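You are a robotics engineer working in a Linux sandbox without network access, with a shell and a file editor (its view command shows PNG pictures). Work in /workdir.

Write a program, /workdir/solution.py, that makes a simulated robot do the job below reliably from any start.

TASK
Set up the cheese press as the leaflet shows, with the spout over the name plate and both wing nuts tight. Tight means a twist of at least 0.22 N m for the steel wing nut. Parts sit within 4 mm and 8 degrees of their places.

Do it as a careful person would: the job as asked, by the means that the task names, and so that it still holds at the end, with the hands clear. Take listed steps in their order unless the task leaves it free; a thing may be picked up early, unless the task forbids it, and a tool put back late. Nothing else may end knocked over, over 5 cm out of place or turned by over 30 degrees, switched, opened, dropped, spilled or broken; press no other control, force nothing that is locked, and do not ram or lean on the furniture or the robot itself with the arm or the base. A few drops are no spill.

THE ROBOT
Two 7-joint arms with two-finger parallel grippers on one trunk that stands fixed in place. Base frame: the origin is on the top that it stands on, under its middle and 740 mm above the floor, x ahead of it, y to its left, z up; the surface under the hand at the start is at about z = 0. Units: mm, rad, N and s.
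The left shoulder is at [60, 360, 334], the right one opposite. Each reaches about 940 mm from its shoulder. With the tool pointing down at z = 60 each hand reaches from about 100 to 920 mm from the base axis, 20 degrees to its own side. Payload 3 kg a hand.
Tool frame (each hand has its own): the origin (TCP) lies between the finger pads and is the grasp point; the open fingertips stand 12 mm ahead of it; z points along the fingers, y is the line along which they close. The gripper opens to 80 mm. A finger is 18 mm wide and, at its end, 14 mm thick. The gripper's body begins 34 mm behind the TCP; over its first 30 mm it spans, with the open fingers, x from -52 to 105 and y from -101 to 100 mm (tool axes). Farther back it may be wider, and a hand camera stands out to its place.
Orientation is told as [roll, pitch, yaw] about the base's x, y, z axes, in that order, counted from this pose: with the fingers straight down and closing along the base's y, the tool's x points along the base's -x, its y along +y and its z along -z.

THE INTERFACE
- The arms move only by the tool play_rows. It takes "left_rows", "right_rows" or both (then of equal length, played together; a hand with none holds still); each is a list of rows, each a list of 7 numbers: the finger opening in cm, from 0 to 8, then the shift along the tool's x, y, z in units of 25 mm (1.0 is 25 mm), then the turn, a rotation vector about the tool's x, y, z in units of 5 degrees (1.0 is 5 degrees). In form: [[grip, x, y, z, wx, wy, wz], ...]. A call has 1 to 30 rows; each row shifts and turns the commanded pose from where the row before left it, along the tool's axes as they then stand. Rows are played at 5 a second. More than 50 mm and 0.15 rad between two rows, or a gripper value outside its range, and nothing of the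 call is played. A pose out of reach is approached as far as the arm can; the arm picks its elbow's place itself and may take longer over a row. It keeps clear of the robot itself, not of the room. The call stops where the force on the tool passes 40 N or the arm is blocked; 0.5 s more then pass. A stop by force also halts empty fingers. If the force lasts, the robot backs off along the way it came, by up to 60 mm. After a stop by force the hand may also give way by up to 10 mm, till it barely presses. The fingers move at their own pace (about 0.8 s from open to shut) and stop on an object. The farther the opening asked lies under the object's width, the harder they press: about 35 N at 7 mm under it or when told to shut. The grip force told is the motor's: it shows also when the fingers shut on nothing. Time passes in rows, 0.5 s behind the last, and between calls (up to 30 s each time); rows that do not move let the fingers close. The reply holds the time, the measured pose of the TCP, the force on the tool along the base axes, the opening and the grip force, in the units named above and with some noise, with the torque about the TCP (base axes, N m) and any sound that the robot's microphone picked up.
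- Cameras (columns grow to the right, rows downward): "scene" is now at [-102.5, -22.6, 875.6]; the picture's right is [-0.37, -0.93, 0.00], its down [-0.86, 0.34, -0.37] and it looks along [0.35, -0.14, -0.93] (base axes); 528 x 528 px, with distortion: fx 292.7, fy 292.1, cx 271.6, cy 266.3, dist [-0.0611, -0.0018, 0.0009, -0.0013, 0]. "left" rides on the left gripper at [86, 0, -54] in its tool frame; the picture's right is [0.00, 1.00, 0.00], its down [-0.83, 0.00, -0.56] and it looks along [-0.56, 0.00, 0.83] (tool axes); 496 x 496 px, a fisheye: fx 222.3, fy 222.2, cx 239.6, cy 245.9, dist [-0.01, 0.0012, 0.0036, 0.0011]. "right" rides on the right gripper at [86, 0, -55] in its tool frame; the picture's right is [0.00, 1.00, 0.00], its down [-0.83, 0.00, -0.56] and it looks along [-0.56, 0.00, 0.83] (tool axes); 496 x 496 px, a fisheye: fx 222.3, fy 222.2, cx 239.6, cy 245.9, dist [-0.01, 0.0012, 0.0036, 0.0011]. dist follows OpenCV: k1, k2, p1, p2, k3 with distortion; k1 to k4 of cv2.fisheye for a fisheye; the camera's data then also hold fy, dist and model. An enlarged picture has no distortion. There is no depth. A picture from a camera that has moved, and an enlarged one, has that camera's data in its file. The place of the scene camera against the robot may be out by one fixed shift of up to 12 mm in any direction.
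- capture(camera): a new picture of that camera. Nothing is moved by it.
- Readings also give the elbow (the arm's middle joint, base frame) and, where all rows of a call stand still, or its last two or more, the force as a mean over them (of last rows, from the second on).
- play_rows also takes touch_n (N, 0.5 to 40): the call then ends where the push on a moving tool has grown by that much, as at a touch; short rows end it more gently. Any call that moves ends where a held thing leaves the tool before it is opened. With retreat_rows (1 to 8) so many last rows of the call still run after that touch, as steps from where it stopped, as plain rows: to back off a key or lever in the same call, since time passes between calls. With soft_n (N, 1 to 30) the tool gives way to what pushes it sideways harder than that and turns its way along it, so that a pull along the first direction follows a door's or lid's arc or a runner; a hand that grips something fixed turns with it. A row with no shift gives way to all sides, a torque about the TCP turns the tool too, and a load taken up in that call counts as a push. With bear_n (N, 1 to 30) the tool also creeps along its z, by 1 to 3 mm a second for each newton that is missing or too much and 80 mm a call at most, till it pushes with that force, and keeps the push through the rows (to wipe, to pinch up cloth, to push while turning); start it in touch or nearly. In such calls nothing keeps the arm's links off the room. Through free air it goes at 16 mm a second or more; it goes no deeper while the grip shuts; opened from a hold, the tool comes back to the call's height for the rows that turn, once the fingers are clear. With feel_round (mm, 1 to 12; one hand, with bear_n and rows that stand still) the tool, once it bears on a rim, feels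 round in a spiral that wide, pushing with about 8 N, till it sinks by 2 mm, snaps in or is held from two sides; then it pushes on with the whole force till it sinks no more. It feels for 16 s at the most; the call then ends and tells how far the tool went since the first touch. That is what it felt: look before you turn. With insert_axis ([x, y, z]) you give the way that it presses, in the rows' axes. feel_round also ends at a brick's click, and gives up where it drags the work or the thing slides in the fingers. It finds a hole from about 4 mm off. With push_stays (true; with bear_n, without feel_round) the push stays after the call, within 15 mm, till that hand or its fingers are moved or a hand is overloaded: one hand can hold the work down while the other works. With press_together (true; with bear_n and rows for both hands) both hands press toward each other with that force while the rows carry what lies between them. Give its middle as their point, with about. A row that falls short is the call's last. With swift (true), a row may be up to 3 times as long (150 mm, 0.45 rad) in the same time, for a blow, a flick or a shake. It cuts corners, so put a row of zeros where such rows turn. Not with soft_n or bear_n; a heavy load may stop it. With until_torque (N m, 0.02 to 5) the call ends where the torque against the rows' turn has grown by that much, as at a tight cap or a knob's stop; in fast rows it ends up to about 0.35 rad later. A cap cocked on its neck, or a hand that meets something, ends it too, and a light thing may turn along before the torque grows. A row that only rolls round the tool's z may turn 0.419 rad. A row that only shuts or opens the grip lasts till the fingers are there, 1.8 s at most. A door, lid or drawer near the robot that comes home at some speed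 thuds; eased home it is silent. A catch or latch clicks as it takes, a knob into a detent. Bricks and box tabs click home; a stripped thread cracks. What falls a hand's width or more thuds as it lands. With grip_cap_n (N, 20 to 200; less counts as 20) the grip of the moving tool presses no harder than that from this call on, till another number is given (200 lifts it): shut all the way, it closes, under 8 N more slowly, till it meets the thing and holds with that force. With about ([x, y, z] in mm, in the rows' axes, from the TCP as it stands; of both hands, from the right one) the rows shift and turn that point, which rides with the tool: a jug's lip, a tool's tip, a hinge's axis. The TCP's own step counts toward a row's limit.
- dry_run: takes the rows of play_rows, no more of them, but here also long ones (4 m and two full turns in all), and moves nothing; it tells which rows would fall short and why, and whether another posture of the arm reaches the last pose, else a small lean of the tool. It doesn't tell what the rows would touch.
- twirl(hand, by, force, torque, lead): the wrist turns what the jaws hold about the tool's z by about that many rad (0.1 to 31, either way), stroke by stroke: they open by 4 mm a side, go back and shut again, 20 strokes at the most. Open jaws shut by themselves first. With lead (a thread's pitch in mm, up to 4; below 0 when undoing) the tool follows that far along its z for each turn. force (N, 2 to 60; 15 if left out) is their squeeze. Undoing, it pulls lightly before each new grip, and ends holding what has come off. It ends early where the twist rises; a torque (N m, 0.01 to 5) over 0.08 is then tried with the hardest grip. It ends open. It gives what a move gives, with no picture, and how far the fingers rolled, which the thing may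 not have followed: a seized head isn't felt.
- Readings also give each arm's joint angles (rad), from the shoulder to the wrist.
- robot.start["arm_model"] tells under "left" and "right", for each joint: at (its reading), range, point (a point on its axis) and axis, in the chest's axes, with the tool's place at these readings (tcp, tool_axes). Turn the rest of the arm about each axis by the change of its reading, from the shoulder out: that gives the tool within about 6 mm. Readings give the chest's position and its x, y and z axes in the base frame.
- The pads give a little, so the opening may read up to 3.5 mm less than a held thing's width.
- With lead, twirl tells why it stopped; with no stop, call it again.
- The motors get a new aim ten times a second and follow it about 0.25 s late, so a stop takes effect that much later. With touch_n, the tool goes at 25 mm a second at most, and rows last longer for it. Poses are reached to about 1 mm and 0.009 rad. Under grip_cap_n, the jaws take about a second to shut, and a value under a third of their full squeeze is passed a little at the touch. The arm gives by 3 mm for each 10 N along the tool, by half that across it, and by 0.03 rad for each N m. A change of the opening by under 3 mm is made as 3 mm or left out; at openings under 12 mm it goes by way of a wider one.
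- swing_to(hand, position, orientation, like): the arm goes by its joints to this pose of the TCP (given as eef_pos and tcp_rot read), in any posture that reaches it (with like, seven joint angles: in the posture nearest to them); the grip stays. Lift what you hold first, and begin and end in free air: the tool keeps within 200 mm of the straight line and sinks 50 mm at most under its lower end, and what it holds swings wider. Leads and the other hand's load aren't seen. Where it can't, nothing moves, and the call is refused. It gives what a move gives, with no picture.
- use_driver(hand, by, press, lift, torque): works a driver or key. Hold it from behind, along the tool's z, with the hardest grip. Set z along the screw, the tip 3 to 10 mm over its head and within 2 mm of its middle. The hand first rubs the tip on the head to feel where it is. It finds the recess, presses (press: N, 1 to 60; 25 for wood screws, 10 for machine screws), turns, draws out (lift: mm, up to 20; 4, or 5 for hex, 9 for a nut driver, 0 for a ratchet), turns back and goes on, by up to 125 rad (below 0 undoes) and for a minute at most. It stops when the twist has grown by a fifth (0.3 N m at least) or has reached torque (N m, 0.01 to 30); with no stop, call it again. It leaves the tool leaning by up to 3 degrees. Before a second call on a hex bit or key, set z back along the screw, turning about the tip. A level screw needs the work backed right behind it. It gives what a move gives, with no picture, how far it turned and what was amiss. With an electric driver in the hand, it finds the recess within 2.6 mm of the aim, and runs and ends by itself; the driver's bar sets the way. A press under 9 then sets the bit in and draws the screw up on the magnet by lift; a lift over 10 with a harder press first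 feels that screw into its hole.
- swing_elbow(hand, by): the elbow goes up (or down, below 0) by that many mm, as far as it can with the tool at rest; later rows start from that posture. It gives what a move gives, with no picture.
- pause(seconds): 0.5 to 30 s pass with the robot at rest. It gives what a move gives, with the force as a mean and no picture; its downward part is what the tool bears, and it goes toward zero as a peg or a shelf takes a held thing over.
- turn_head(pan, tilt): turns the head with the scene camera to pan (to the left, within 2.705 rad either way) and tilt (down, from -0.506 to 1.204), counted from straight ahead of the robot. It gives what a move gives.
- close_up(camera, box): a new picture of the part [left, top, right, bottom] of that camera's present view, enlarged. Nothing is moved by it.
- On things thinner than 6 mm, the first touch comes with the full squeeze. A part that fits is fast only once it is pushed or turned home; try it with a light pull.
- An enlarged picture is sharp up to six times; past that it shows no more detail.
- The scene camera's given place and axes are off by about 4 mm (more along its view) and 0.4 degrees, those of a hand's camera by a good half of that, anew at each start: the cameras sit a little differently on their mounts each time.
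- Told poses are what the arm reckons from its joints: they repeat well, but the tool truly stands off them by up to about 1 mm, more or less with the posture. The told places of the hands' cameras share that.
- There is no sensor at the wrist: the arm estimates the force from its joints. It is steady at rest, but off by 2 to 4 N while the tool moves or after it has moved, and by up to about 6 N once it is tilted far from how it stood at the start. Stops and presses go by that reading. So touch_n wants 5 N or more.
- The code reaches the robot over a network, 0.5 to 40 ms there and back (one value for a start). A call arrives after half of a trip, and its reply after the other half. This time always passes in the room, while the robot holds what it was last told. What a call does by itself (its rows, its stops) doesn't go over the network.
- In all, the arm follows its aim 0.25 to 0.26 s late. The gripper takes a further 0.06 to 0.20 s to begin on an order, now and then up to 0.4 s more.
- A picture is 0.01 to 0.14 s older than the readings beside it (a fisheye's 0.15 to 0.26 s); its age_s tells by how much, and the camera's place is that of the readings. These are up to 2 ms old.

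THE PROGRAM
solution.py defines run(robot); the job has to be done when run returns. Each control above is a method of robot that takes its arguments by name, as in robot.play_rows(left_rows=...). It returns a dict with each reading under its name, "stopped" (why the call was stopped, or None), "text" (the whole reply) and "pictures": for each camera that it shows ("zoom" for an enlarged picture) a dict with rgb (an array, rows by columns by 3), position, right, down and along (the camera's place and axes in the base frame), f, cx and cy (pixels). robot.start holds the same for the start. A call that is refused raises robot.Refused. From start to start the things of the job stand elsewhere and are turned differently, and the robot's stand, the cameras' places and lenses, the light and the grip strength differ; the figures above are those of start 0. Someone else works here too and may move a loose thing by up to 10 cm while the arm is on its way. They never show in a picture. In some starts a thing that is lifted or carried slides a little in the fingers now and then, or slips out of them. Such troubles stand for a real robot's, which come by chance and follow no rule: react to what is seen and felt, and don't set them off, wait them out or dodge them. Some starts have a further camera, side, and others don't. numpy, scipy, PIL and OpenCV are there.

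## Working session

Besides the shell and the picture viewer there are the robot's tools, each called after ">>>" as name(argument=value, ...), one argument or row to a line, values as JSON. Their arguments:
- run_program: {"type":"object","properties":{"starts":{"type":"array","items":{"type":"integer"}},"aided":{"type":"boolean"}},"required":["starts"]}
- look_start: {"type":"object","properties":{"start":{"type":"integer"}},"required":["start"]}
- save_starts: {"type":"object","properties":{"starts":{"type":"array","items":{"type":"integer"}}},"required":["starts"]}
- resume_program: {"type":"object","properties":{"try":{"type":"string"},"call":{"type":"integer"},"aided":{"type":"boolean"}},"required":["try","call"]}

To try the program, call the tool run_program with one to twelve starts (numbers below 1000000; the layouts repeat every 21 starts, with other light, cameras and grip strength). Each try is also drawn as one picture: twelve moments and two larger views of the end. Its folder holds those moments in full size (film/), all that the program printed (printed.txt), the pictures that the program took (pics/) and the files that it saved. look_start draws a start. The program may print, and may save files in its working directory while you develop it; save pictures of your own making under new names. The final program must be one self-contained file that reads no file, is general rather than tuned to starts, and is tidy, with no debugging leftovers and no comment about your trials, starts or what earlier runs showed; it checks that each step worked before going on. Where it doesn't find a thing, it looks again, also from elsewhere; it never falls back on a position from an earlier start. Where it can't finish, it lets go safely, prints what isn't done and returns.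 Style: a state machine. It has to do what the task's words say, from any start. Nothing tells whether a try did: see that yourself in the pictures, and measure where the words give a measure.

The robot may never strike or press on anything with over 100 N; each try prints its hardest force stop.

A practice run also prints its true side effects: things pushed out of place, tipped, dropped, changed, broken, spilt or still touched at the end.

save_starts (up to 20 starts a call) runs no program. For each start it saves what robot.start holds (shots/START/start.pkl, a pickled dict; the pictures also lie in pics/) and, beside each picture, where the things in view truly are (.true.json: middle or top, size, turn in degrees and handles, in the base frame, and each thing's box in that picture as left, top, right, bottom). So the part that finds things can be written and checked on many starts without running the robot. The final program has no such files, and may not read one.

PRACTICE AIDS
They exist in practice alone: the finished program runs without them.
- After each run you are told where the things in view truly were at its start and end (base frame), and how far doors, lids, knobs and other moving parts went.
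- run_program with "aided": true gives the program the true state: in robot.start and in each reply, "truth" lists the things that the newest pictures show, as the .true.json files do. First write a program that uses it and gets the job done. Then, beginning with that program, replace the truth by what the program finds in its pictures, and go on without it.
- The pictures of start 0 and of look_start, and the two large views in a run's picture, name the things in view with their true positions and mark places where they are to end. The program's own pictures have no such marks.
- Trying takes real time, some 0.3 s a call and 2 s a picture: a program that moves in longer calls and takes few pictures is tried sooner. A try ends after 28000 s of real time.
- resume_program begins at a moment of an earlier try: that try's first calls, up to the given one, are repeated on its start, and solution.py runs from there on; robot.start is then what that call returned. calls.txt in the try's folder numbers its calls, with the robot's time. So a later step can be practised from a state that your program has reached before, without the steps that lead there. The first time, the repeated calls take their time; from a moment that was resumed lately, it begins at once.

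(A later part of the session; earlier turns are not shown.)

```bash
cd /workdir && sed -n 1,360p src/j_job.py
```

```text
# ---------------------------------------------------------------------------------------------
# The steps of the leaflet, and how to carry them out
# ---------------------------------------------------------------------------------------------
HOVER, CLEAR_OF_RODS = 90.0, 255.0
# Ways off the table: how far up, how far back along leaning fingers, and the cost.
LIFTS = [(HOVER, 0, 0), (50, 0, 2), (60, 35, 3)]
FINGER_TIPS = np.array([(x, y, 12.0) for x in (-9, 9) for y in (-22, 22)])
PROBES = np.array([(0, 0, 0), (1.4, 0, 0), (-1.4, 0, 0), (0, 1.4, 0), (0, -1.4, 0), (2.8, 0, 0), (-2.8, 0, 0)], float)
IN_HAND = np.array([4.0, 0.7, 4.0, 0.04, 0.1, 0.04])
ON_ROD = np.array([10.0, 10.0, 5.0, 0, 0, 0.3])
JUST_GRIPPED = np.array([2.0, 2.0, 0, 0, 0, 0.08])


@dataclass
class Step:
    """A part's seat in the base's frame, the turns that it may have there, and the guide that it goes into or over.

    Heights are those of the part's foot: it is lined up at over, goes in gently down to through, and is let down
    to low; it sits right if it gets down to high.
    """
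    kind: Kind
    seat: Pose
    turns: list
    guide: Shape
    over: float
    through: float
    low: float
    high: float

    @property
    def on_rod(self):
        return self.over > ROD_TOP


ROD_ENDS = twice(ROD_END.at(flat(ROD_X, 0)))
STEPS = [Step(TRAY, flat(0, 0, 32), yaws(1), BASE.shape, 57, 40, 29.5, 35),
         Step(HOOP, flat(0, 0, 36), yaws(16), TRAY_SHAPE.at(flat(0, 0, 32)), 64, 44, 33.5, 38.5),
         Step(FOLLOWER, flat(0, 0, 84), yaws(12), HOOP_SHAPE.at(flat(0, 0, 36)), 120, 106, 82, 88),
         Step(PUSHER, flat(0, 0, 96), yaws(12), HOOP_SHAPE.at(flat(0, 0, 36)) + FOLLOWER_SHAPE.at(flat(0, 0, 84)),
              126, 112, 94, 100),
         Step(BEAM, flat(0, 0, 148), yaws(2), ROD_ENDS, 226, 213, 146.5, 152),
         *(Step(SPRING, flat(x, 0, 170), yaws(12), ROD_END.at(flat(x, 0)), 226, 213, 172.5, 190) for x in (-ROD_X, ROD_X)),
         *(Step(NUT, flat(x, 0, 209), yaws(12), ROD_END.at(flat(x, 0)), 226, 213, 210.5, 214) for x in (-ROD_X, ROD_X))]


@dataclass
class Plan:
    """A hand takes a thing, seen as lying at pose, by a grasp and brings it to the press or to a better place."""
    cost: float
    thing: Thing
    pose: Pose
    grasp: Pose
    pick: Reach
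    put: Reach
    to_press: bool

    def over(self, height=None):
        """The tool's pose on its way to the thing, so high over the grasp; without a height, at the way's start."""
        way = self.pick.hand.chain.pose(self.pick.entry).p - (self.pose @ self.grasp).p
        return (self.thing.pose @ self.grasp).shifted(way if height is None else way * height / way[2])


def tip_height(tool):
    return tool.apply(FINGER_TIPS)[:, 2].min()


def level(tool, floor, slant=0.15):
    """Whether the jaws come from above, close level and stay over the floor."""
    return abs(tool.R[2, 1]) < slant and tool.R[2, 2] < -0.3 and tip_height(tool) > floor + 0.3


class Chooser:
    """Chooses the hand, the grasp and the postures with which a part is moved."""

    def __init__(self, planner, room):
        self.planner, self.room = planner, room

    def touches(self, step):
        """What the fingers may come close to at the step's seat."""
        return ("board", *self.room.placed, *(("rods",) if step.on_rod else ()))

    def puts(self, hand, step, grasps, aims, to_press, idle):
        """Reaches that lay the part at the aims (pose and cost), with the grasp and the aim of each."""
        pairs = [(grasp, aim.shifted(UP * max(0, 2.5 - tip_height(aim @ grasp.pose))), cost)
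                 for grasp in grasps for aim, cost in aims if to_press or level(aim @ grasp.pose, -6, 0.3)]
        ways = [[aim @ grasp.pose, (aim @ grasp.pose).shifted(UP * (CLEAR_OF_RODS - aim.p[2] if to_press else HOVER))]
                for grasp, aim, _ in pairs]
        reaches = self.planner.reaches(hand, ways, Load(step.kind.opening), self.touches(step) if to_press else ("table",),
                                       [cost for *_, cost in pairs], idle)
        return [(reach, *pairs[reach.index][:2]) for reach in reaches]

    def picks(self, hand, step, thing, grasps, idle):
        """Reaches that take the thing, with the grasp and the thing's pose of each; from less high if need be."""
        floor = thing.shape.corners[:, 2].min()
        pairs = [(grasp, thing.pose @ spin) for grasp in grasps for spin in thing.kind.spins
                 if level(thing.pose @ spin @ grasp.pose, floor)]
        touches = (thing, "table", *(self.touches(step) if thing.on_press else ()))
        tools = [pose @ grasp.pose for grasp, pose in pairs]
        for lift, back, cost in [(CLEAR_OF_RODS - floor, 0, 0)] if thing.on_press else LIFTS:
            ways = [[tool, tool.shifted(at_height(-back * tool.R[:, 2], lift))] for tool in tools]
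            reaches = self.planner.reaches(hand, ways, Load(thing.kind.opening), touches, [cost] * len(ways), idle)
            if reaches:
                break
        return [(reach, *pairs[reach.index]) for reach in reaches]

    def seat_aims(self, step):
        return [(self.room.base.pose @ step.seat @ spin, 0.0) for spin in step.turns]

    def table_aims(self, thing):
        """Poses on free spots of the table, upright or lying as the thing does now."""
        foot = thing.shape.corners[:, 2].min()
        rests = [(ORIGIN, 0.0)]
        if thing.pose.R[2, 2] < 0.9 and not thing.on_press:
            rests.append((thing.pose.shifted(-at_height(thing.middle, foot)), 2.0))
        spots = self.room.free_spots(thing, 3)
        if thing not in self.room.loose and not thing.on_press:
            spots.append((thing.middle[:2], 6.0))
        return [(flat(*spot) @ spin @ rest, cost + more) for spot, cost in spots
                for spin in yaws(8) for rest, more in rests]

    def plans(self, step, thing, grasps, to_press, idle):
        plans, aims = [], self.seat_aims(step) if to_press else self.table_aims(thing)
        for hand in self.planner.hands:
            picks = self.picks(hand, step, thing, grasps, idle)
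            usable = list(dict.fromkeys(grasp for _, grasp, _ in picks))[:None if to_press else 6]
            puts = self.puts(hand, step, usable, aims, to_press, idle)
            for grasp in usable:
                own = [put for put, taken, _ in puts if taken is grasp][:40]
                for pick, _, pose in [entry for entry in picks if entry[1] is grasp][:12] if own else ():
                    put = min(own, key=lambda reach: reach.cost_from(pick.entry))
                    cost = grasp.cost + pick.cost_from(hand.q) + put.cost_from(pick.entry)
                    plans.append(Plan(cost, thing, pose, grasp.pose, pick, put, to_press))
        return plans

    def passable(self, plan):
        """Whether the other arm gets out of the way, and this one has a way to the thing and one with it."""
        planner, hand, idle = self.planner, plan.pick.hand, plan.pick.idle
        mate = planner.other(hand)
        if not (planner.route(mate, mate.q, idle, mate.load, hand.q) and planner.route(hand, hand.q, plan.pick.entry, Load(80.0), idle)):
            return False
        own = planner.solids.pop(plan.thing)
        way = planner.route(hand, plan.pick.entry, plan.put.entry, plan.thing.kind.load(plan.grasp.inverse()), idle)
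        planner.solids[plan.thing] = own
        return way is not None

    def best(self, step, things, to_press, idle, whim):
        """The best plan that is passable. Awkward grasps are only weighed if the easy ones give nothing good."""
        plans, least = [], -1.0
        for most in (0.1, 1.3, 2.5, np.inf):
            grasps = [grasp for grasp in step.kind.grasps if least < grasp.cost <= most and (grasp.seats or not to_press)]
            plans += [plan for thing in things if grasps for plan in self.plans(step, thing, grasps, to_press, idle)]
            if min((plan.cost for plan in plans), default=np.inf) < most + 4:
                break
            least = most
        plans.sort(key=lambda plan: plan.cost + whim * self.planner.random.random())
        return next((plan for plan in plans[:8] if self.passable(plan)), None)

    def choose(self, step, whim):
        """A plan straight to the seat or, failing that, to a better place on the table."""
        things = [thing for thing in self.room.loose if thing.kind is step.kind]
        things = [thing for thing in things if thing.on_press] or things
        for to_press in (True, False):
            for idle in IDLE:
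                if plan := self.best(step, things, to_press, idle, whim):
                    return plan
        raise Trouble(f"no arm can move the {step.kind.name}")


# ---------------------------------------------------------------------------------------------
# Turning a wing nut: the half shut jaws push its wings round like a fork
# ---------------------------------------------------------------------------------------------
FORK_Z, FORK_ENTRY, FORK_GAP, FORK_OPEN = 223.0, 275.0, 20.0, 54.0
FORK_LEAD, FORK_PLAY = 0.35, 0.38
STROKE = np.pi + FORK_PLAY
FAST, SLOW = 0.4, 0.07
NUT_SEAT, NUT_PITCH = 202.0, 1.25
SNUG, TIGHT = 0.45, 0.55


class Fork:
    """A hand over a rod. Its roll counts clockwise from the yaw at which its strokes begin."""

    def __init__(self, hand, nut, yaw):
        self.hand, self.nut, self.yaw = hand, nut, yaw

    @staticmethod
    def way(centre, yaw):
        return [*(Pose(at_height(centre, FORK_Z), tool_down(yaw - roll)) for roll in np.linspace(STROKE + 0.1, 0, 4)),
                Pose(at_height(centre, FORK_ENTRY), tool_down(yaw))]

    @property
    def roll(self):
        return (self.yaw - heading(-self.hand.aim.R[:, 0]) + 1) % (2 * np.pi) - 1

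    def roll_to(self, roll, pace, **options):
        """Tells whether the twist stopped the hand."""
        stop = self.hand.roll(roll - self.roll, pace, **options)
        if stop and "torque" not in stop and "left the tool" not in stop:
            raise Hindered(self.hand, stop)
        return stop is not None and "torque" in stop

    def centre_up(self, z):
        self.hand.settle(Pose(at_height(self.nut.pose.p, z), tool_down(self.yaw - self.roll)), 0.8)

    def stroke(self, pace, torque):
        """Turns the nut by up to half a turn; gives the angle, and whether the wings held the jaws back."""
        start = (self.yaw - self.nut.pose.yaw + FORK_LEAD + 0.1) % np.pi - 0.1
        self.roll_to(max(start, 0), FAST)
        self.centre_up(FORK_Z)
        self.hand.jaws(FORK_GAP)
        held = self.roll_to(STROKE, pace, until_torque=torque) and self.hand.squeeze > 4
        angle = self.roll - start - FORK_PLAY
        self.hand.jaws(FORK_OPEN)
        self.nut.pose = self.nut.pose @ flat(0, 0, -max(angle, 0) * NUT_PITCH / (2 * np.pi), -max(angle, 0))
        return angle, held

    def run_down(self, z):
        for _ in range(20):
            if self.nut.pose.p[2] < z + NUT_PITCH / 4 or self.stroke(FAST, 2 * SNUG)[1]:
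                return

    def tighten(self):
        """Slow strokes till the nut stops the hand twice at one place, the second time under a harder twist."""
        self.run_down(NUT_SEAT + 2.3)
        snug = False
        for _ in range(20):
            angle, held = self.stroke(SLOW, TIGHT if snug else SNUG)
            if snug and held and abs(angle) < 0.15:
                return
            snug = held
        raise Trouble("the wing nut does not get tight")


# ---------------------------------------------------------------------------------------------
# The job
# ---------------------------------------------------------------------------------------------
class State(Enum):
    START = auto()
    SURVEY = auto()
    READ_PLATE = auto()
    CHOOSE = auto()
    APPROACH = auto()
    GRASP = auto()
    CARRY = auto()
    SEAT = auto()
    LAY_DOWN = auto()
    CHECK = auto()
    RUN_DOWN = auto()
    TIGHTEN = auto()
    FINISH = auto()
    RECOVER = auto()
    GIVE_UP = auto()
    DONE = auto()


MOST_SETBACKS, MOST_STATES = 9, 400
STATION_TURNS = (0.0, 0.55, -0.45)


class Job:
    def __init__(self, robot):
        self.link = Link(robot)
        self.hands = [Hand(self.link, side) for side in ("left", "right")]
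        self.eyes = {hand: Eye(hand) for hand in self.hands}
        self.room, self.planner = Room(), Planner(self.hands)
        self.chooser = Chooser(self.planner, self.room)
        self.ready = self.plate_known = self.run_in = False
        self.plan = self.aim = self.grip = self.grip_seen = None
        self.to_tighten = [-1, -2, -1]
        self.setbacks = 0

    def run(self):
        state = State.START
        for count in range(MOST_STATES + 1):
            if count == MOST_STATES or self.setbacks > MOST_SETBACKS:
                state = State.GIVE_UP
            self.planner.solids = self.room.solids()
            try:
                state = getattr(self, state.name.lower())()
            except Trouble as trouble:
                print(f"{state.name.lower()}: {trouble}")
                if isinstance(trouble, Hindered):
                    self.planner.shunned.append((trouble.hand, trouble.hand.pose))
                self.setbacks += 1
                state = State.RECOVER
            if state is State.DONE:
                return

    @property
    def step(self):
        return STEPS[len(self.room.placed)]

    @property
    def hand(self):
        return self.plan.pick.hand

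    @property
    def eye(self):
        return self.eyes[self.hand]

    @property
    def held(self):
        """The shape of the thing in the hand."""
        return self.plan.thing.kind.shape.at(self.hand.pose @ self.grip)

    @property
    def foot(self):
        """The commanded height of the held thing's foot."""
        return self.hand.aim.apply(self.grip.p)[2]

    def next_task(self):
        if not self.plate_known:
            return State.READ_PLATE
        if len(self.room.placed) < len(STEPS):
            return State.CHOOSE if self.in_sight() else State.SURVEY
        if not self.run_in:
            return State.RUN_DOWN
        return State.TIGHTEN if self.to_tighten else State.FINISH

    def in_sight(self):
        return len(self.room.placed) == len(STEPS) or any(thing.kind is self.step.kind for thing in self.room.loose)

    def park_both(self):
        for hand in sorted(self.hands, key=lambda hand: -abs(hand.pose.p[1])):
            self.planner.park(hand)

    # -- Looking round -------------------------------------------------------------------------
    def start(self):
        """Lifts both hands out of the cameras' way, and calibrates the cameras."""
        for hand in self.hands:
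            hand.rise(330)
            if hand.aim.p[0] > 520:
                hand.move(hand.aim.shifted(np.array([500 - hand.aim.p[0], 0, 0])))
        self.park_both()
        for eye in self.eyes.values():
            eye.calibrate()
        self.ready, self.setbacks = True, 0
        return State.SURVEY

    def survey(self):
        """Looks over the table from above, from other places too if what is needed next does not show."""
        wanted = [step.kind for step in STEPS[len(self.room.placed):]]
        self.park_both()
        for station in STATION_TURNS:
            views = []
            for hand, eye in self.eyes.items():
                self.planner.travel(hand, PARK + station * np.eye(7)[0] * hand.chain.mirror[1])
                views.append(eye.plan_view())
                self.planner.park(hand)
            self.room.survey(views, wanted)
            self.planner.solids = self.room.solids()
            if self.room.base and self.in_sight():
                return self.next_task()
        raise Trouble(f"the {self.step.kind.name if self.room.base else 'base'} is not to be seen")

    def read_plate(self):
        """Looks at a long side of the base: the name plate is grey, where the wood beside it is yellow."""
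        base = self.room.base
        for sides in ((1, -1), (1,), (-1,)):
            stands = [(side, flat(x, side * y, 190, heading((-x, side * (BOARD_HALF[1] - y))) + off), abs(off) + abs(x) / 90)
```

```bash
cd /workdir && sed -n 360,700p src/j_job.py
```

```text
            stands = [(side, flat(x, side * y, 190, heading((-x, side * (BOARD_HALF[1] - y))) + off), abs(off) + abs(x) / 90)
                      for side in sides for x in (0, -70, 70) for y in (160, 200) for off in (0, -0.6, 0.6, -1.2, 1.2)]
            ways = [[base.pose @ stand @ Pose(NONE, tool_down(0)), base.pose @ stand @ Pose(UP * 60, tool_down(0))]
                    for _, stand, _ in stands]
            reaches = [reach for hand in self.hands
                       for reach in self.planner.reaches(hand, ways, Load(80.0), costs=[cost for *_, cost in stands])]
            if not reaches:
                continue
            reach = self.planner.enter(reaches)
            reach.hand.move(ways[reach.index][0])
            view, side = self.eyes[reach.hand].wide(), stands[reach.index][0]
            reach.hand.move(ways[reach.index][1])
            if not self.room.fit_press([view], 12):
                raise Trouble("the base is not where it was seen")
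            greyness = self.room.greyness(view, side)
            if greyness > 0.2 or abs(greyness) < 0.08:
                if (side > 0) == (greyness > 0.2):
                    base.pose = base.pose @ HALF_TURN
                self.plate_known = True
                return self.next_task()
        raise Trouble("the name plate is not to be seen")

    # -- Taking a part -------------------------------------------------------------------------
    def choose(self):
        self.plan = self.chooser.choose(self.step, 1.5 * self.setbacks)
        self.plan.thing.pose = self.plan.pose
        return State.APPROACH

    def look_at(self, thing, reach):
        """Fits the thing anew; tells whether it is there."""
        views = self.eye.views(self.eye.wide(), thing.shape, reach)
        if self.room.refit(thing, views, reach):
            return True
        self.room.doubted.append((thing.kind, thing.middle))
        raise Trouble(f"the {thing.kind.name} is not where it was seen")

    def approach(self):
        """Goes over the thing, and looks at it from there and from just above it."""
        plan, hand, thing = self.plan, self.hand, self.plan.thing
        self.planner.enter([plan.pick])
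        hand.jaws(thing.kind.opening)
        self.look_at(thing, 14)
        distance, angle = thing.pose.apart(plan.pose)
        if distance > 12 or angle > 0.3:
            return State.CHOOSE
        above = thing.shape.corners[:, 2].max() + 10 - tip_height(plan.over(0))
        hand.move(plan.over())
        hand.feel_down(plan.over(above), 5, 8)
        self.look_at(thing, 6)
        return State.GRASP

    def grasp(self):
        plan, hand, thing = self.plan, self.hand, self.plan.thing
        tool = plan.over(0)
        hand.settle(plan.over(hand.aim.p[2] - tool.p[2]))
        hand.feel_down(tool)
        if hand.pose.p[2] > tool.p[2] + 3:
            raise Trouble(f"the fingers do not get round the {thing.kind.name}")
        hand.jaws(0)
        if not self.gripping():
            raise Trouble(f"the jaws missed the {thing.kind.name}")
        views = self.eye.views(self.eye.wide(), thing.shape, 5)
        fits = [refine(thing.kind.shape, self.swivelled(thing.pose, 2 * k), views, JUST_GRIPPED, 2.5)
                for k in (0, -1, 1, -2, 2, -3, 3)]
        thing.pose = max(fits, key=lambda fit: fit.match - 0.1 * fit.pose.apart(thing.pose)[1]).pose
        self.grip = hand.pose.inverse() @ thing.pose
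        self.grip_seen = hand.pose.inverse() @ self.fit_in_hand(views, self.grip).pose
        self.room.loose.remove(thing)
        hand.load = thing.kind.load(self.grip, hand.gap)
        hand.move(hand.aim.shifted(plan.over().p - plan.over(0).p), 15)
        return State.CARRY

    def swivelled(self, pose, by):
        """The held thing's pose if it has turned between the jaws, so that its outer parts moved by so much."""
        pivot = flat(*self.hand.pose.p)
        return pivot @ flat(0, 0, 0, by / self.plan.thing.kind.size) @ pivot.inverse() @ pose

    def gripping(self):
        least, most = self.plan.thing.kind.width
        return self.hand.opening == 0 and least < self.hand.gap < most

    def fit_in_hand(self, views, grip):
        return refine(self.plan.thing.kind.shape, self.hand.pose @ grip, views, IN_HAND, 2.5, self.hand.pose.R)

    def check_grip(self, wide):
        """Makes sure that the thing is still in the hand, and follows it if it has slid in the fingers."""
        kind, seen = self.plan.thing.kind, self.grip_seen
        if not self.gripping():
            raise Trouble(f"the {kind.name} has slipped out")
        views = self.eye.views(wide, self.held, 8)
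        slid = [Pose(np.array([x, 0, z]), turn((0, 1, 0), angle)) @ seen
                for x, z, angle in ((5, 0, 0), (-5, 0, 0), (0, 5, 0), (4, 5, 0), (-4, 5, 0), (0, 2, 0.15), (0, 2, -0.15))]
        if kind is TRAY:
            tool = self.hand.pose
            slid += [seen @ flat(0, 0, 0, angle) for angle in (-0.12, 0.12)]
            slid += [tool.inverse() @ self.swivelled(tool @ seen, by) for by in (-6, -3, 3, 6)]
        same = self.fit_in_hand(views, seen)
        best = max((self.fit_in_hand(views, grip) for grip in slid), key=lambda fit: fit.match)
        best = best if best.match > same.match + 0.05 else same
        now = self.hand.pose.inverse() @ best.pose
        if best.match > SEEN and np.abs(now.apply(kind.shape.corners) - seen.apply(kind.shape.corners)).max() > 0.8:
            self.grip, self.grip_seen = now @ seen.inverse() @ self.grip, now

    # -- Bringing it to its place --------------------------------------------------------------
    def carry(self):
        """Takes the part over its seat; if that cannot be done as it is held, over a free spot of the table."""
        plan, chooser = self.plan, self.chooser
        self.check_grip(self.eye.wide())
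        for to_press in (True, False) if plan.to_press else (False,):
            aims = chooser.seat_aims(self.step) if to_press else chooser.table_aims(plan.thing)
            puts = chooser.puts(self.hand, self.step, [Grasp(self.grip.inverse(), 0.0)], aims, to_press, plan.pick.idle)
            with suppress(Refusal):
                reach = self.planner.enter([put for put, _, _ in puts], plan.put.entry)
                self.aim = next(aim for put, _, aim in puts if put is reach)
                self.setbacks += to_press != plan.to_press
                return State.SEAT if to_press else State.LAY_DOWN
        raise Trouble(f"there is no way to put the {plan.thing.kind.name} down")

    def tool_for(self, pose, z):
        """The tool's pose that holds the thing over the pose, with its foot at the height."""
        return Pose(at_height(pose.p, z), pose.R) @ self.grip.inverse()

    def lookouts(self, step, aim):
        """Two places beside the seat from which the held part does not hide the guide, and which look from two sides."""
        tool, guide = self.tool_for(aim, step.over + 8), step.guide.at(self.room.base.pose)
        cover = gripper_shape(self.hand.gap) + step.kind.shape.at(self.grip)
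        shifts = np.vstack([circle(radius, 0, 8) for radius in (18, 30, 45)]) @ yawed(heading(tool.R[:, 1])).T
        eyes = tool.apply(CAMERA) + shifts
        shown = [guide.outline(eye, cover.at(tool.shifted(shift)))[3].sum() / guide.outline(eye, NOTHING)[3].sum()
                 for eye, shift in zip(eyes, shifts)]
        worth, rays = shown - np.linalg.norm(shifts, axis=1) / 300, unit(eyes - guide.corners.mean(0))
        places = []
        for _ in range(2):
            best = next((k for k in np.argsort(-worth) if self.planner.allows(self.hand, tool.shifted(shifts[k]), ())), None)
            if best is None:
                return [tool]
            places.insert(0, tool.shifted(shifts[best]))
            worth += np.minimum(np.linalg.norm(rays - rays[best], axis=1), 0.45)
        return places

    def sight_guide(self, step, press, aim):
        """The base's pose as the step's guide shows it, and as the base itself does."""
        views = []
        for place in self.lookouts(step, aim) if step.on_rod else [self.tool_for(aim, step.over)]:
            self.hand.move(place, 20)
            wide = self.eye.wide()
            self.check_grip(wide)
            views += [view.behind(self.held) for view in self.eye.views(wide, step.guide.at(press), 8)]
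        fit = locate(step.guide, [press], views, 5, ON_TABLE if len(step.turns) < 3 else ROUND_ON_TABLE)
        by_guide = fit.pose if fit.match > SEEN else press
        if step.on_rod:
            return by_guide, by_guide
        fit = locate(BASE.shape, [by_guide], [wide], 5, ON_TABLE, self.held + self.room.cover(self.room.base))
        return by_guide, fit.pose if fit.match > SURE and fit.pose.apart(by_guide)[0] < 4 else by_guide

    def seat(self):
        """Lines the part up with its guide by sight, and feels it down; tries beside that if it does not go in."""
        step, hand, room = self.step, self.hand, self.room
        wide, place = self.eye.wide(), room.base.pose.inverse() @ self.aim
        self.check_grip(wide)
        if not room.fit_press([wide], 10, self.held):
            raise Trouble("the press is not where it was seen")
        press = room.base.pose
        for probe in PROBES:
            hand.move(self.tool_for(press @ place, self.foot))
            press, base = self.sight_guide(step, press, press @ place)
            self.aim = (press @ place).shifted(yawed(heading(hand.aim.R[:, 1]) + np.pi / 2) @ probe)
            hand.move(self.tool_for(self.aim, self.foot))
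            hand.settle(self.tool_for(self.aim, step.over), 0.3)
            if self.let_in(step, (base @ place).p):
                self.let_go()
                return State.CHECK
            hand.rise(self.tool_for(self.aim, step.over).p[2], 10)
        raise Trouble(f"the {step.kind.name} does not go in")

    def lower(self, z, pace):
        """Feels the part down till its foot is at the height; tells whether it got there."""
        if z < self.foot:
            self.hand.feel_down(self.hand.aim.shifted(UP * (z - self.foot)), pace)
        return self.hand.pose.apply(self.grip.p)[2] < z + 2

    def let_in(self, step, centre):
        """Lowers the part into its guide. Once it is in, the guide's play is used to bring it nearer to the centre."""
        if self.lower(step.through, 2.0):
            shift = at_height(centre - self.aim.p, 0)
            if not step.on_rod and np.linalg.norm(shift) > 0.5:
                shift *= min(1, 2 / np.linalg.norm(shift))
                self.aim = self.aim.shifted(shift)
                self.hand.move(self.hand.aim.shifted(shift))
            if self.lower(step.low + 6, 5.0):
                self.lower(step.low, 2.0)
        return self.hand.pose.apply(self.grip.p)[2] < step.high

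    def let_go(self):
        thing = self.plan.thing
        thing.pose, self.grip = self.aim, None
        self.hand.jaws(thing.kind.opening)
        self.hand.move(self.hand.aim.shifted(UP * 40), 15)

    def lay_down(self):
        thing = self.plan.thing
        self.check_grip(self.eye.wide())
        self.hand.settle(self.tool_for(self.aim, self.aim.p[2] + 20))
        self.lower(self.aim.p[2] - 1, 2.5)
        self.let_go()
        thing.on_press = False
        self.room.loose.append(thing)
        self.hand.move(self.hand.aim.shifted(UP * (HOVER - 40)))
        return State.SURVEY if self.setbacks else State.CHOOSE

    def check(self):
        """Looks whether the part sits at its place; if not, it is taken again."""
        thing, step, room = self.plan.thing, self.step, self.room
        wide = self.eye.wide()
        views = self.eye.views(wide, thing.shape, 8)
        self.hand.rise(self.hand.aim.p[2] - 40 + CLEAR_OF_RODS - step.seat.p[2])
        thing.on_press = True
        if not room.refit(thing, views, 6):
            raise Trouble(f"the {thing.kind.name} is not seen at its place")
        distance, angle = thing.pose.apart(self.aim)
        if distance > 3.3 or (thing.kind is TRAY and angle > np.radians(5)):
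            room.loose.append(thing)
            self.setbacks += 1
            return State.CHOOSE
        room.placed.append(thing)
        self.setbacks = 0
        return self.next_task()

    # -- The wing nuts -------------------------------------------------------------------------
    def fork_over(self, nut):
        """Brings a hand over the nut, and finds the nut's place, height and turn from two sides."""
        angles = np.arange(12) * np.pi / 6
        ways = [Fork.way(nut.pose.p, yaw) for yaw in angles]
        reach = self.planner.enter([reach for idle in IDLE for hand in self.hands for reach in self.planner.reaches(
            hand, ways, Load(FORK_OPEN), ("rods", *self.room.placed), [5.0 * (idle is not PARK)] * len(ways), idle)])
        fork, eye, views = Fork(reach.hand, nut, angles[reach.index]), self.eyes[reach.hand], []
        fork.hand.jaws(FORK_OPEN)
        fork.centre_up(FORK_ENTRY - 20)
        for roll in (0.0, 2.6):
            fork.roll_to(roll, FAST)
            views += eye.views(eye.wide(), nut.shape, 10)
        best = Fit(nut.pose, 0.0, 0.0)
        for z in (nut.pose.p[2], *np.arange(NUT_SEAT - 3, ROD_TOP - 5, 3)):
            guesses = [flat(*nut.pose.p[:2], z, yaw) for yaw in np.arange(0, np.pi, 0.2)]
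            best = max(best, locate(NUT_SHAPE, guesses, views, 6, ON_ROD), key=lambda fit: fit.match)
            if best.match > SURE:
                break
        if best.match < SEEN:
            raise Trouble("the wing nut is not seen on its rod")
        nut.pose = best.pose
        return fork

    def work(self, fork, strokes):
        fork.centre_up(FORK_ENTRY - 20)
        fork.hand.feel_down(fork.hand.at_height(FORK_Z))
        if fork.hand.pose.p[2] > FORK_Z + 2:
            raise Trouble("the fingers do not get round the wing nut")
        strokes()
        fork.hand.rise(FORK_ENTRY)

    def run_down(self):
        """The beam rocks on the pusher, so one nut has to be down on its spring before the other is tightened."""
        fork = self.fork_over(self.room.placed[-2])
        if fork.nut.pose.p[2] > NUT_SEAT + 2.2:
            self.work(fork, lambda: fork.run_down(NUT_SEAT + 0.8))
            self.setbacks += 1
        else:
            fork.hand.rise(FORK_ENTRY)
            self.run_in, self.setbacks = True, 0
        return self.next_task()

    def tighten(self):
        fork = self.fork_over(self.room.placed[self.to_tighten[0]])
        self.work(fork, fork.tighten)
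        self.to_tighten.pop(0)
        self.setbacks = 0
        return self.next_task()

    def finish(self):
        self.park_both()
        print("The cheese press is set up, and both wing nuts are tight.")
        return State.DONE

    # -- Setbacks ------------------------------------------------------------------------------
    def back_off(self):
        """Takes the hands straight up out of the work, with empty jaws opened first."""
        for hand in self.hands:
            hand.aim = hand.pose
            if not (self.grip and hand is self.hand) and (hand.opening == 0 or hand.opening == FORK_GAP):
                hand.jaws(FORK_OPEN if hand.opening else self.plan.thing.kind.opening)
            if hand.pose.p[2] < 400:
                with suppress(Hindered):
                    hand.rise(hand.pose.p[2] + self.planner.headroom(hand), 15)

    def recover(self):
        if not self.ready:
            return State.START
        self.link.call("pause", seconds=2.0)
        if self.grip and not self.gripping():
            self.grip = None
        self.back_off()
        if self.grip is None:
            return State.SURVEY
        self.plan.to_press &= self.setbacks % 2 == 1
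        return State.CARRY

    def give_up(self):
        try:
            self.back_off()
            if self.grip:
                self.plan.to_press = False
                self.carry()
                self.lay_down()
            self.park_both()
        except Trouble as trouble:
            print(f"give up: {trouble}")
        left = [f"the {step.kind.name} is not in place" for step in STEPS[len(self.room.placed):]]
        print("Not done:", "; ".join(left + ["the wing nuts are not known to be tight"] * bool(self.to_tighten)))
        return State.DONE


def run(robot):
    Job(robot).run()
```

View /workdir/runs/036_start65/film.png

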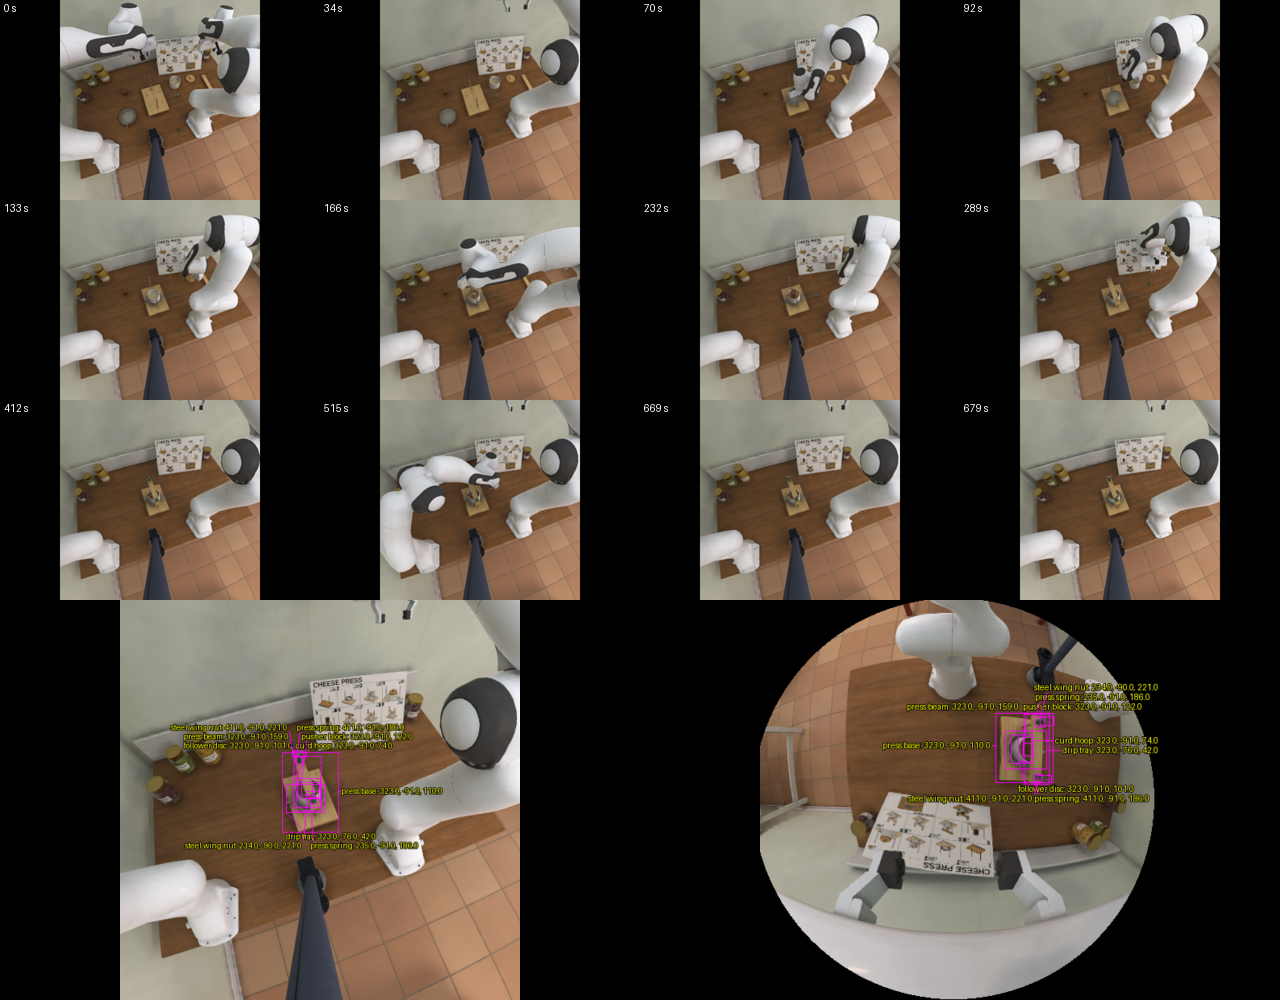

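```bash
cd /workdir && cat src/d_plan.py src/c_hand.py
```

```text
# ---------------------------------------------------------------------------------------------
# Planning: postures and ways that keep clear of the room
# ---------------------------------------------------------------------------------------------
PARK = np.array([0.0, -0.28, 0.0, 1.57, 0.0, 2.2, 0.0])
# Postures of the idle arm: parked, or raised with its shoulder turned out of the way.
IDLE = [PARK, *(np.array([yaw, -0.3, 0.0, 1.0, 0.0, 1.6, 0.0]) for yaw in (1.1, -1.1))]
LEAST_CLEARANCE = 3.0
# The mast with its foot, bracket and head, and the feet of the arms with the room that the robot keeps round them.
ROBOT_SOLIDS = [prism(0, 0, 0, 96, 56), prism(-22, 0, 64, 118, 14, (86, 18)), prism(-90, 0, 784, 1000, 106),
                *(prism(-0.22 * (z - 90), 0, z, z + 60, 27) for z in range(100, 400, 60)),
                prism(-130, 0, 400, 800, 31, (50, 0)),
                *(solid for y in (-360, 360) for solid in (
                    prism(-8, y, 0, 26, 14, (77, 83)), prism(-20, y, 0, 138, 34, (55, 50)),
                    prism(60, y, 0, 180, 97), prism(60, y, 48, 150, 101)))]


@dataclass
class Reach:
    """A posture from which one of the asked ways can be played as straight rows."""
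    hand: Hand
    index: int
    entry: np.ndarray
    idle: np.ndarray
    cost: float

    def cost_from(self, q):
        return self.cost + joint_distance(self.entry, q)


def joint_distance(a, b):
    """The cost of going from one posture to another; rolling the forearm over costs most."""
    change = np.abs(a - b)
    return 0.08 * change.sum(-1) + 1.5 * np.maximum(0, change[..., 4] - 1.5)


class Planner:
    def __init__(self, hands):
        self.hands = hands
        self.solids = {}
        self.shunned = []
        self.random = np.random.default_rng(0)

    def other(self, hand):
        return next(h for h in self.hands if h is not hand)

    def clearance(self, hand, q, load, touches=(), other=PARK):
        """The least room round the arm in each posture. Fingers and load may meet the things in touches."""
        fingers = np.vstack([FINGER_BALLS + (0, load.gap / 2, 0, 0)] * 2)
        fingers[len(FINGER_BALLS):, 1] *= -1
        carried = np.vstack([HAND_BALLS, fingers, load.balls])
        centres = hand.chain.balls(q, carried)
        radii = np.r_[LINK_BALLS[:, 4], carried[:, 3]]
        links, body = len(LINK_BALLS), len(LINK_BALLS) + len(HAND_BALLS)
        joint = LINK_BALLS[:, 0]
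        margin = np.r_[np.where(joint < 5, 12.0, 5.0), np.zeros(len(carried))]

        firm = [solid for name, solids in self.solids.items() if name not in touches for solid in solids]
        room = prism_distance(centres, firm)
        room[:, :body] = np.minimum(room[:, :body], prism_distance(
            centres[:, :body], [solid for name in touches for solid in self.solids.get(name, ())]))
        above = slice(0, body if "table" in touches else None)
        room[:, above] = np.minimum(room[:, above], centres[:, above, 2])

        wrist, trunk, forearm = links - 8, int((joint < 2).sum()), int((joint < 5).sum())
        room[:, trunk:] = np.minimum(room[:, trunk:], prism_distance(centres[:, trunk:], ROBOT_SOLIDS))
        least = (room - radii - margin).min(1)

        def apart(own, others, their_radii):
            a, b = centres[:, own].astype(np.float32), others.astype(np.float32)
            square = (a * a).sum(2)[:, :, None] + (b * b).sum(2)[:, None] - 2 * a @ b.transpose(0, 2, 1)
            return (np.sqrt(np.maximum(square, 0)) - their_radii.astype(np.float32)).min(2) - radii[own]

        mate = self.other(hand).chain.balls(other[None], WHOLE_HAND)
        return np.min([least, (apart(slice(None), mate, np.r_[LINK_BALLS[:, 4], WHOLE_HAND[:, 3]]) - margin).min(1) - 16,
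                       apart(slice(wrist, None), centres[:, :trunk], radii[:trunk]).min(1) - 13,
                       apart(slice(links, None), centres[:, trunk:forearm], radii[trunk:forearm]).min(1) + 5], 0)

    def reaches(self, hand, ways, load, touches=(), costs=None, idle=PARK):
        """Ranks postures for the ways. Each way lists poses from its innermost one out to its entry."""
        if not ways:
            return []
        chain = hand.chain
        p = np.array([[pose.p for pose in way] for way in ways])
        rot = np.array([[pose.R for pose in way] for way in ways])
        q, index = chain.guesses(p[:, 0], rot[:, 0])
        q, good = chain.solve(q, p[index, 0], rot[index, 0], 14)
        good &= chain.slack(q) > 0.04
        q, index = q[good], index[good]
        if len(q):
            good = self.clearance(hand, q, load, touches, idle) > LEAST_CLEARANCE
            q, index = q[good], index[good]
        path = q[:, None]
        for leg in range(1, p.shape[1]):
            if not len(path):
                break
            length = np.linalg.norm(p[:, leg] - p[:, leg - 1], axis=1).max() / 30
            angle = np.linalg.norm(turn_between(rot[0, leg - 1], rot[0, leg])) / 0.2
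            more, good = chain.follow(path[:, -1], p[index, leg], rot[index, leg], int(max(length, angle)) + 1)
            good &= chain.slack(more).min(1) > 0.04
            path, index = np.concatenate([path, more[:, 1:]], 1)[good], index[good]
        if not len(path):
            return []
        room = self.clearance(hand, path.reshape(-1, 7), load, touches, idle).reshape(len(path), -1).min(1)
        key, entry = path[:, 0], path[:, -1]
        cost = (np.maximum(0, 28 - room) ** 2 / 120 + 25 * np.maximum(0, 0.35 - chain.slack(path).min(1)) ** 2
                + 0.35 * key[:, 2] ** 2 + 0.2 * key[:, 4] ** 2)
        for pose in (pose for own, pose in self.shunned if own is hand):
            away = (((p - pose.p) / 90) ** 2).sum(2) + 12 * ((rot - pose.R) ** 2).sum((2, 3))
            cost += 12 * np.exp(-away.min(1))[index]
        if costs is not None:
            cost += np.asarray(costs)[index]
        return [Reach(hand, index[k], entry[k], idle, cost[k]) for k in np.argsort(cost) if room[k] > LEAST_CLEARANCE]

    def route(self, hand, start, goal, load, other=PARK):
        """Postures that lead from the start to the goal by straight moves of the joints, or None."""
        chain, ends = hand.chain, np.array([start, goal])
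        end_p, end_rot = chain.tool(ends)
        end_room = self.clearance(hand, ends, load, other=other) - 2
        steepest = np.cos(min(np.pi, np.arccos(np.clip(-end_rot[:, 2, 2].max(), -1, 1)) + load.tilt))

        def free(q, room):
            p, rot = chain.tool(q)
            need = (end_room + room ** 2 / 2700 * np.linalg.norm(p[:, None] - end_p, axis=2)).min(1)
            clear = self.clearance(hand, q, load, other=other) >= np.minimum(need, room)
            return clear & (-rot[:, 2, 2] >= steepest) & (p[:, 2] > end_p[:, 2].min() - 25)

        def free_legs(starts, stops, room):
            starts, stops = np.broadcast_arrays(np.atleast_2d(starts), np.atleast_2d(stops))
            good = np.ones(len(starts), bool)
            for step in (0.3, 0.03):
                legs = [np.linspace(a, b, int(np.abs(b - a).max() / step) + 2) for a, b in zip(starts[good], stops[good])]
                if legs:
                    firsts = np.cumsum([0] + [len(leg) for leg in legs[:-1]])
                    good[good] = np.logical_and.reduceat(free(np.vstack(legs), room), firsts)
            return good

        def length(a, b):
            return np.linalg.norm((a - b) * (1, 1, 1, 1, 0.5, 0.5, 0.2), axis=-1)

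        rises = np.tile([60.0, 140, 220, 300, 380], 2)[:, None] * UP
        lifted = chain.follow(ends.repeat(5, 0), end_p.repeat(5, 0) + rises, end_rot.repeat(5, 0), 6)[0][:, -1]
        for room, count, spread in ((20, 12, 0.15), (18, 70, 0.3), (10, 140, 0.5), (5, 240, 0.7)):
            if free_legs(*ends, room)[0]:
                return list(ends)
            first, last = lifted[self.random.integers(0, 5, count)], lifted[self.random.integers(5, 10, count)]
            vias = first + (last - first) * self.random.random((count, 1)) + self.random.normal(0, spread, (count, 7))
            if len(load.balls):
                p, rot = chain.tool(vias)
                vias = chain.solve(vias, p, np.array([tool_down(heading(-r[:, 0])) for r in rot]), 3)[0]
            vias = np.vstack([lifted, np.clip(vias, chain.low + 0.1, chain.high - 0.1)])
            vias = vias[free(vias, room)]
            if not len(vias):
                continue
            near, far = free_legs(ends[0], vias, room), free_legs(vias, goal, room)
            pairs = np.array([(a, b) for a in np.flatnonzero(near) for b in np.flatnonzero(far)], int).reshape(-1, 2)
            a, b = vias[pairs[:, 0]], vias[pairs[:, 1]]
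            order = np.argsort(length(ends[0], a) + length(a, b) + length(b, goal) + 0.5 * (pairs[:, 0] != pairs[:, 1]))
            for batch in np.array_split(order[:160], 8):
                for k in batch[free_legs(a[batch], b[batch], room)]:
                    return [ends[0], a[k], b[k], goal]
        return None

    def leg(self, hand, goal, halvings=3):
        """Swings along a checked leg, in halves where it bows or is refused; tells whether the arm kept to it."""
        p = hand.chain.tool(np.linspace(hand.q, goal, 13))[0]
        bow = np.linalg.norm(p - np.linspace(p[0], p[-1], 13), axis=1).max()
        if not halvings or (bow < 130 and min(p[0, 2], p[-1, 2]) - p[:, 2].min() < 30):
            try:
                hand.swing(goal)
                return np.abs(hand.q - goal).max() < 0.35
            except Refusal:
                if not halvings:
                    hand.move(hand.chain.pose(goal))
                    return np.abs(hand.q - goal).max() < 0.35
        return self.leg(hand, (hand.q + goal) / 2, halvings - 1) and self.leg(hand, goal, halvings - 1)

    def travel(self, hand, goal):
        """Takes the arm to the posture, planning anew where it strays."""
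        for _ in range(3):
            way = self.route(hand, hand.q, goal, hand.load, self.other(hand).q)
            if way is None:
                break
            if all(self.leg(hand, b) for a, b in zip(way, way[1:]) if np.abs(a - b).max() > 0.01):
                return
            if np.abs(hand.q - goal).max() < 0.7 and hand.pose.apart(hand.chain.pose(goal))[0] < 5:
                return
        raise Refusal(f"no free way for the {hand.side} arm")

    def enter(self, reaches, near=None):
        """Takes an arm to the entry of the best reach that it can get to, with the other arm out of the way."""
        for reach in sorted(reaches, key=lambda r: r.cost_from(r.hand.q if near is None else near))[:5]:
            try:
                self.park(self.other(reach.hand), reach.idle)
                self.travel(reach.hand, reach.entry)
                return reach
            except Refusal:
                continue
        raise Refusal("no arm can get there")

    def allows(self, hand, goal, touches):
        """Whether straight rows from where the arm stands get to the goal, and keep clear."""
        path, there = hand.chain.follow(hand.q[None], goal.p[None], goal.R[None], 5)
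        return (there[0] and hand.chain.slack(path).min() > 0.02
                and self.clearance(hand, path[0], hand.load, touches, self.other(hand).q).min() > LEAST_CLEARANCE)

    def headroom(self, hand):
        """How far the hand should go straight up to get clear of all round it."""
        rises = np.arange(0, 281, 20.0)
        goals = hand.pose.p + rises[:, None] * UP
        path = hand.chain.follow(hand.q[None], goals[-1:], hand.pose.R[None], len(rises) - 1)[0][0]
        there = np.logical_and.accumulate(np.linalg.norm(hand.chain.tool(path)[0] - goals, axis=1) < 2)
        room = self.clearance(hand, path, hand.load, other=self.other(hand).q)
        return rises[(np.minimum(room, 25) + 0.2 * np.minimum(rises, 80) - 0.01 * rises - 1e3 * ~there).argmax()]

    def park(self, hand, posture=PARK):
        if np.abs(hand.q - posture).max() > 0.1:
            self.travel(hand, posture)


# ---------------------------------------------------------------------------------------------
# Talking to the robot
# ---------------------------------------------------------------------------------------------
class Link:
    """Calls the robot and keeps its newest readings."""

    def __init__(self, robot):
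        self.robot = robot
        self.readings = robot.start

    def call(self, name, **arguments):
        try:
            reply = getattr(self.robot, name)(**arguments)
        except self.robot.Refused as refusal:
            raise Refusal(f"{name} was refused: {refusal}") from None
        if "left_eef_pos" in reply:
            self.readings = reply
        return reply


@dataclass
class Load:
    """What the planner needs of a hand: its gap, balls round what it holds, and how far that may be tipped."""
    gap: float
    balls: np.ndarray = field(default_factory=lambda: np.zeros((0, 4)))
    tilt: float = np.pi


class Hand:
    """One arm with its gripper."""

    def __init__(self, link, side):
        self.link, self.side = link, side
        self.chain = Chain(side, link.readings["arm_model"][side]["range"])
        self.opening = 80.0
        self.load = Load(self.opening)
        self.aim = self.pose

    def read(self, name):
        return np.array(self.link.readings[f"{self.side}_{name}"], float)

    @property
    def pose(self):
        return Pose(self.read("eef_pos"), Rotation.from_euler("xyz", self.read("tcp_rot")).as_matrix() @ TOOL_DOWN)

    @property
    def q(self):
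        return self.read("joint angles")

    @property
    def gap(self):
        return float(self.read("finger_gap"))

    @property
    def squeeze(self):
        return float(self.read("grasp_force"))

    def row(self, shift=(0, 0, 0), spin=(0, 0, 0)):
        return [self.opening / 10, *(float(s) / 25 for s in shift), *(float(np.degrees(s)) / 5 for s in spin)]

    def play(self, rows, **options):
        """Plays the rows, and keeps track of the commanded pose from which the next ones count; tells of a stop."""
        for first in range(0, len(rows), 30):
            batch = rows[first:first + 30]
            reply = self.link.call("play_rows", **{f"{self.side}_rows": batch}, **options)
            if reply["stopped"]:
                self.aim = self.pose
                return reply["stopped"]
            if "out of reach" in reply["text"]:
                self.aim = self.pose
                raise Hindered(self, "it fell short of its aim")
            for row in batch:
                self.aim = self.aim @ Pose(np.array(row[1:4]) * 25, turn(row[4:], np.radians(5)))
        return None

    def rows_to(self, goal, step, swivel=0.13):
        """Rows along the straight way to the goal; fast ones begin and end at half the pace."""
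        shift, spin = goal.p - self.aim.p, turn_between(self.aim.R, goal.R)
        count = int(np.ceil(max(np.linalg.norm(shift) / step, np.linalg.norm(spin) / swivel, 1)))
        parts = np.array([0.5] + [1.0] * (count - 1) + [0.5] if count > 1 and step > 6 else [1.0] * count) / count
        rows, rot = [], self.aim.R
        for part in parts:
            rows.append(self.row(rot.T @ shift * part, spin * part))
            rot = rot @ turn(spin, part)
        return rows

    def move(self, goal, step=30.0):
        """Goes straight to the goal through free air."""
        if stop := self.play(self.rows_to(goal, step)):
            raise Hindered(self, stop)

    def settle(self, goal, within=0.5, step=25.0):
        """Goes to the goal and takes out what is left over."""
        self.move(goal, step)
        for _ in range(2):
            off, twist = goal.p - self.pose.p, turn_between(self.pose.R, goal.R)
            if np.linalg.norm(off) < within and np.linalg.norm(twist) < 0.016 * within:
                break
            self.move(self.aim @ Pose(self.aim.R.T @ off * 0.8, turn(twist, 0.6)))

    def rise(self, z, step=25.0):
        if z > self.aim.p[2] + 1:
            self.move(self.at_height(z), step)

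    def feel_down(self, goal, step=4.0, force=6.0):
        """Lowers the tool to the goal or till it touches; a touch counts once it is felt twice at one place."""
        for attempt in range(4):
            before = self.pose.p[2]
            stop = self.play(self.rows_to(goal, step), touch_n=force)
            if stop and "left the tool" in stop:
                raise Hindered(self, stop)
            if not stop or self.pose.p[2] < goal.p[2] + 1 or (attempt and before - self.pose.p[2] < 3):
                return
            self.move(self.aim.shifted(UP * 1.5))

    def at_height(self, z):
        """The commanded pose, raised or lowered."""
        return Pose(at_height(self.aim.p, z), self.aim.R)

    def roll(self, angle, pace, **options):
        """Rolls the tool about its z, clockwise seen from behind it; tells why it stopped, if it did."""
        count = int(abs(angle) / pace) + 1
        return self.play([self.row(spin=(0, 0, angle / count))] * count, **options)

    def jaws(self, opening):
        self.opening = float(np.clip(opening, 0, 80))
        self.play([self.row()])
        self.load = Load(self.gap)

    def swing(self, q):
        goal = self.chain.pose(q)
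        angles = Rotation.from_matrix(goal.R @ TOOL_DOWN).as_euler("xyz")
        reply = self.link.call("swing_to", hand=self.side, position=goal.p.tolist(), orientation=angles.tolist(),
                               like=q.tolist())
        self.aim = self.pose if reply["stopped"] else goal
        if reply["stopped"]:
            raise Hindered(self, reply["stopped"])
```

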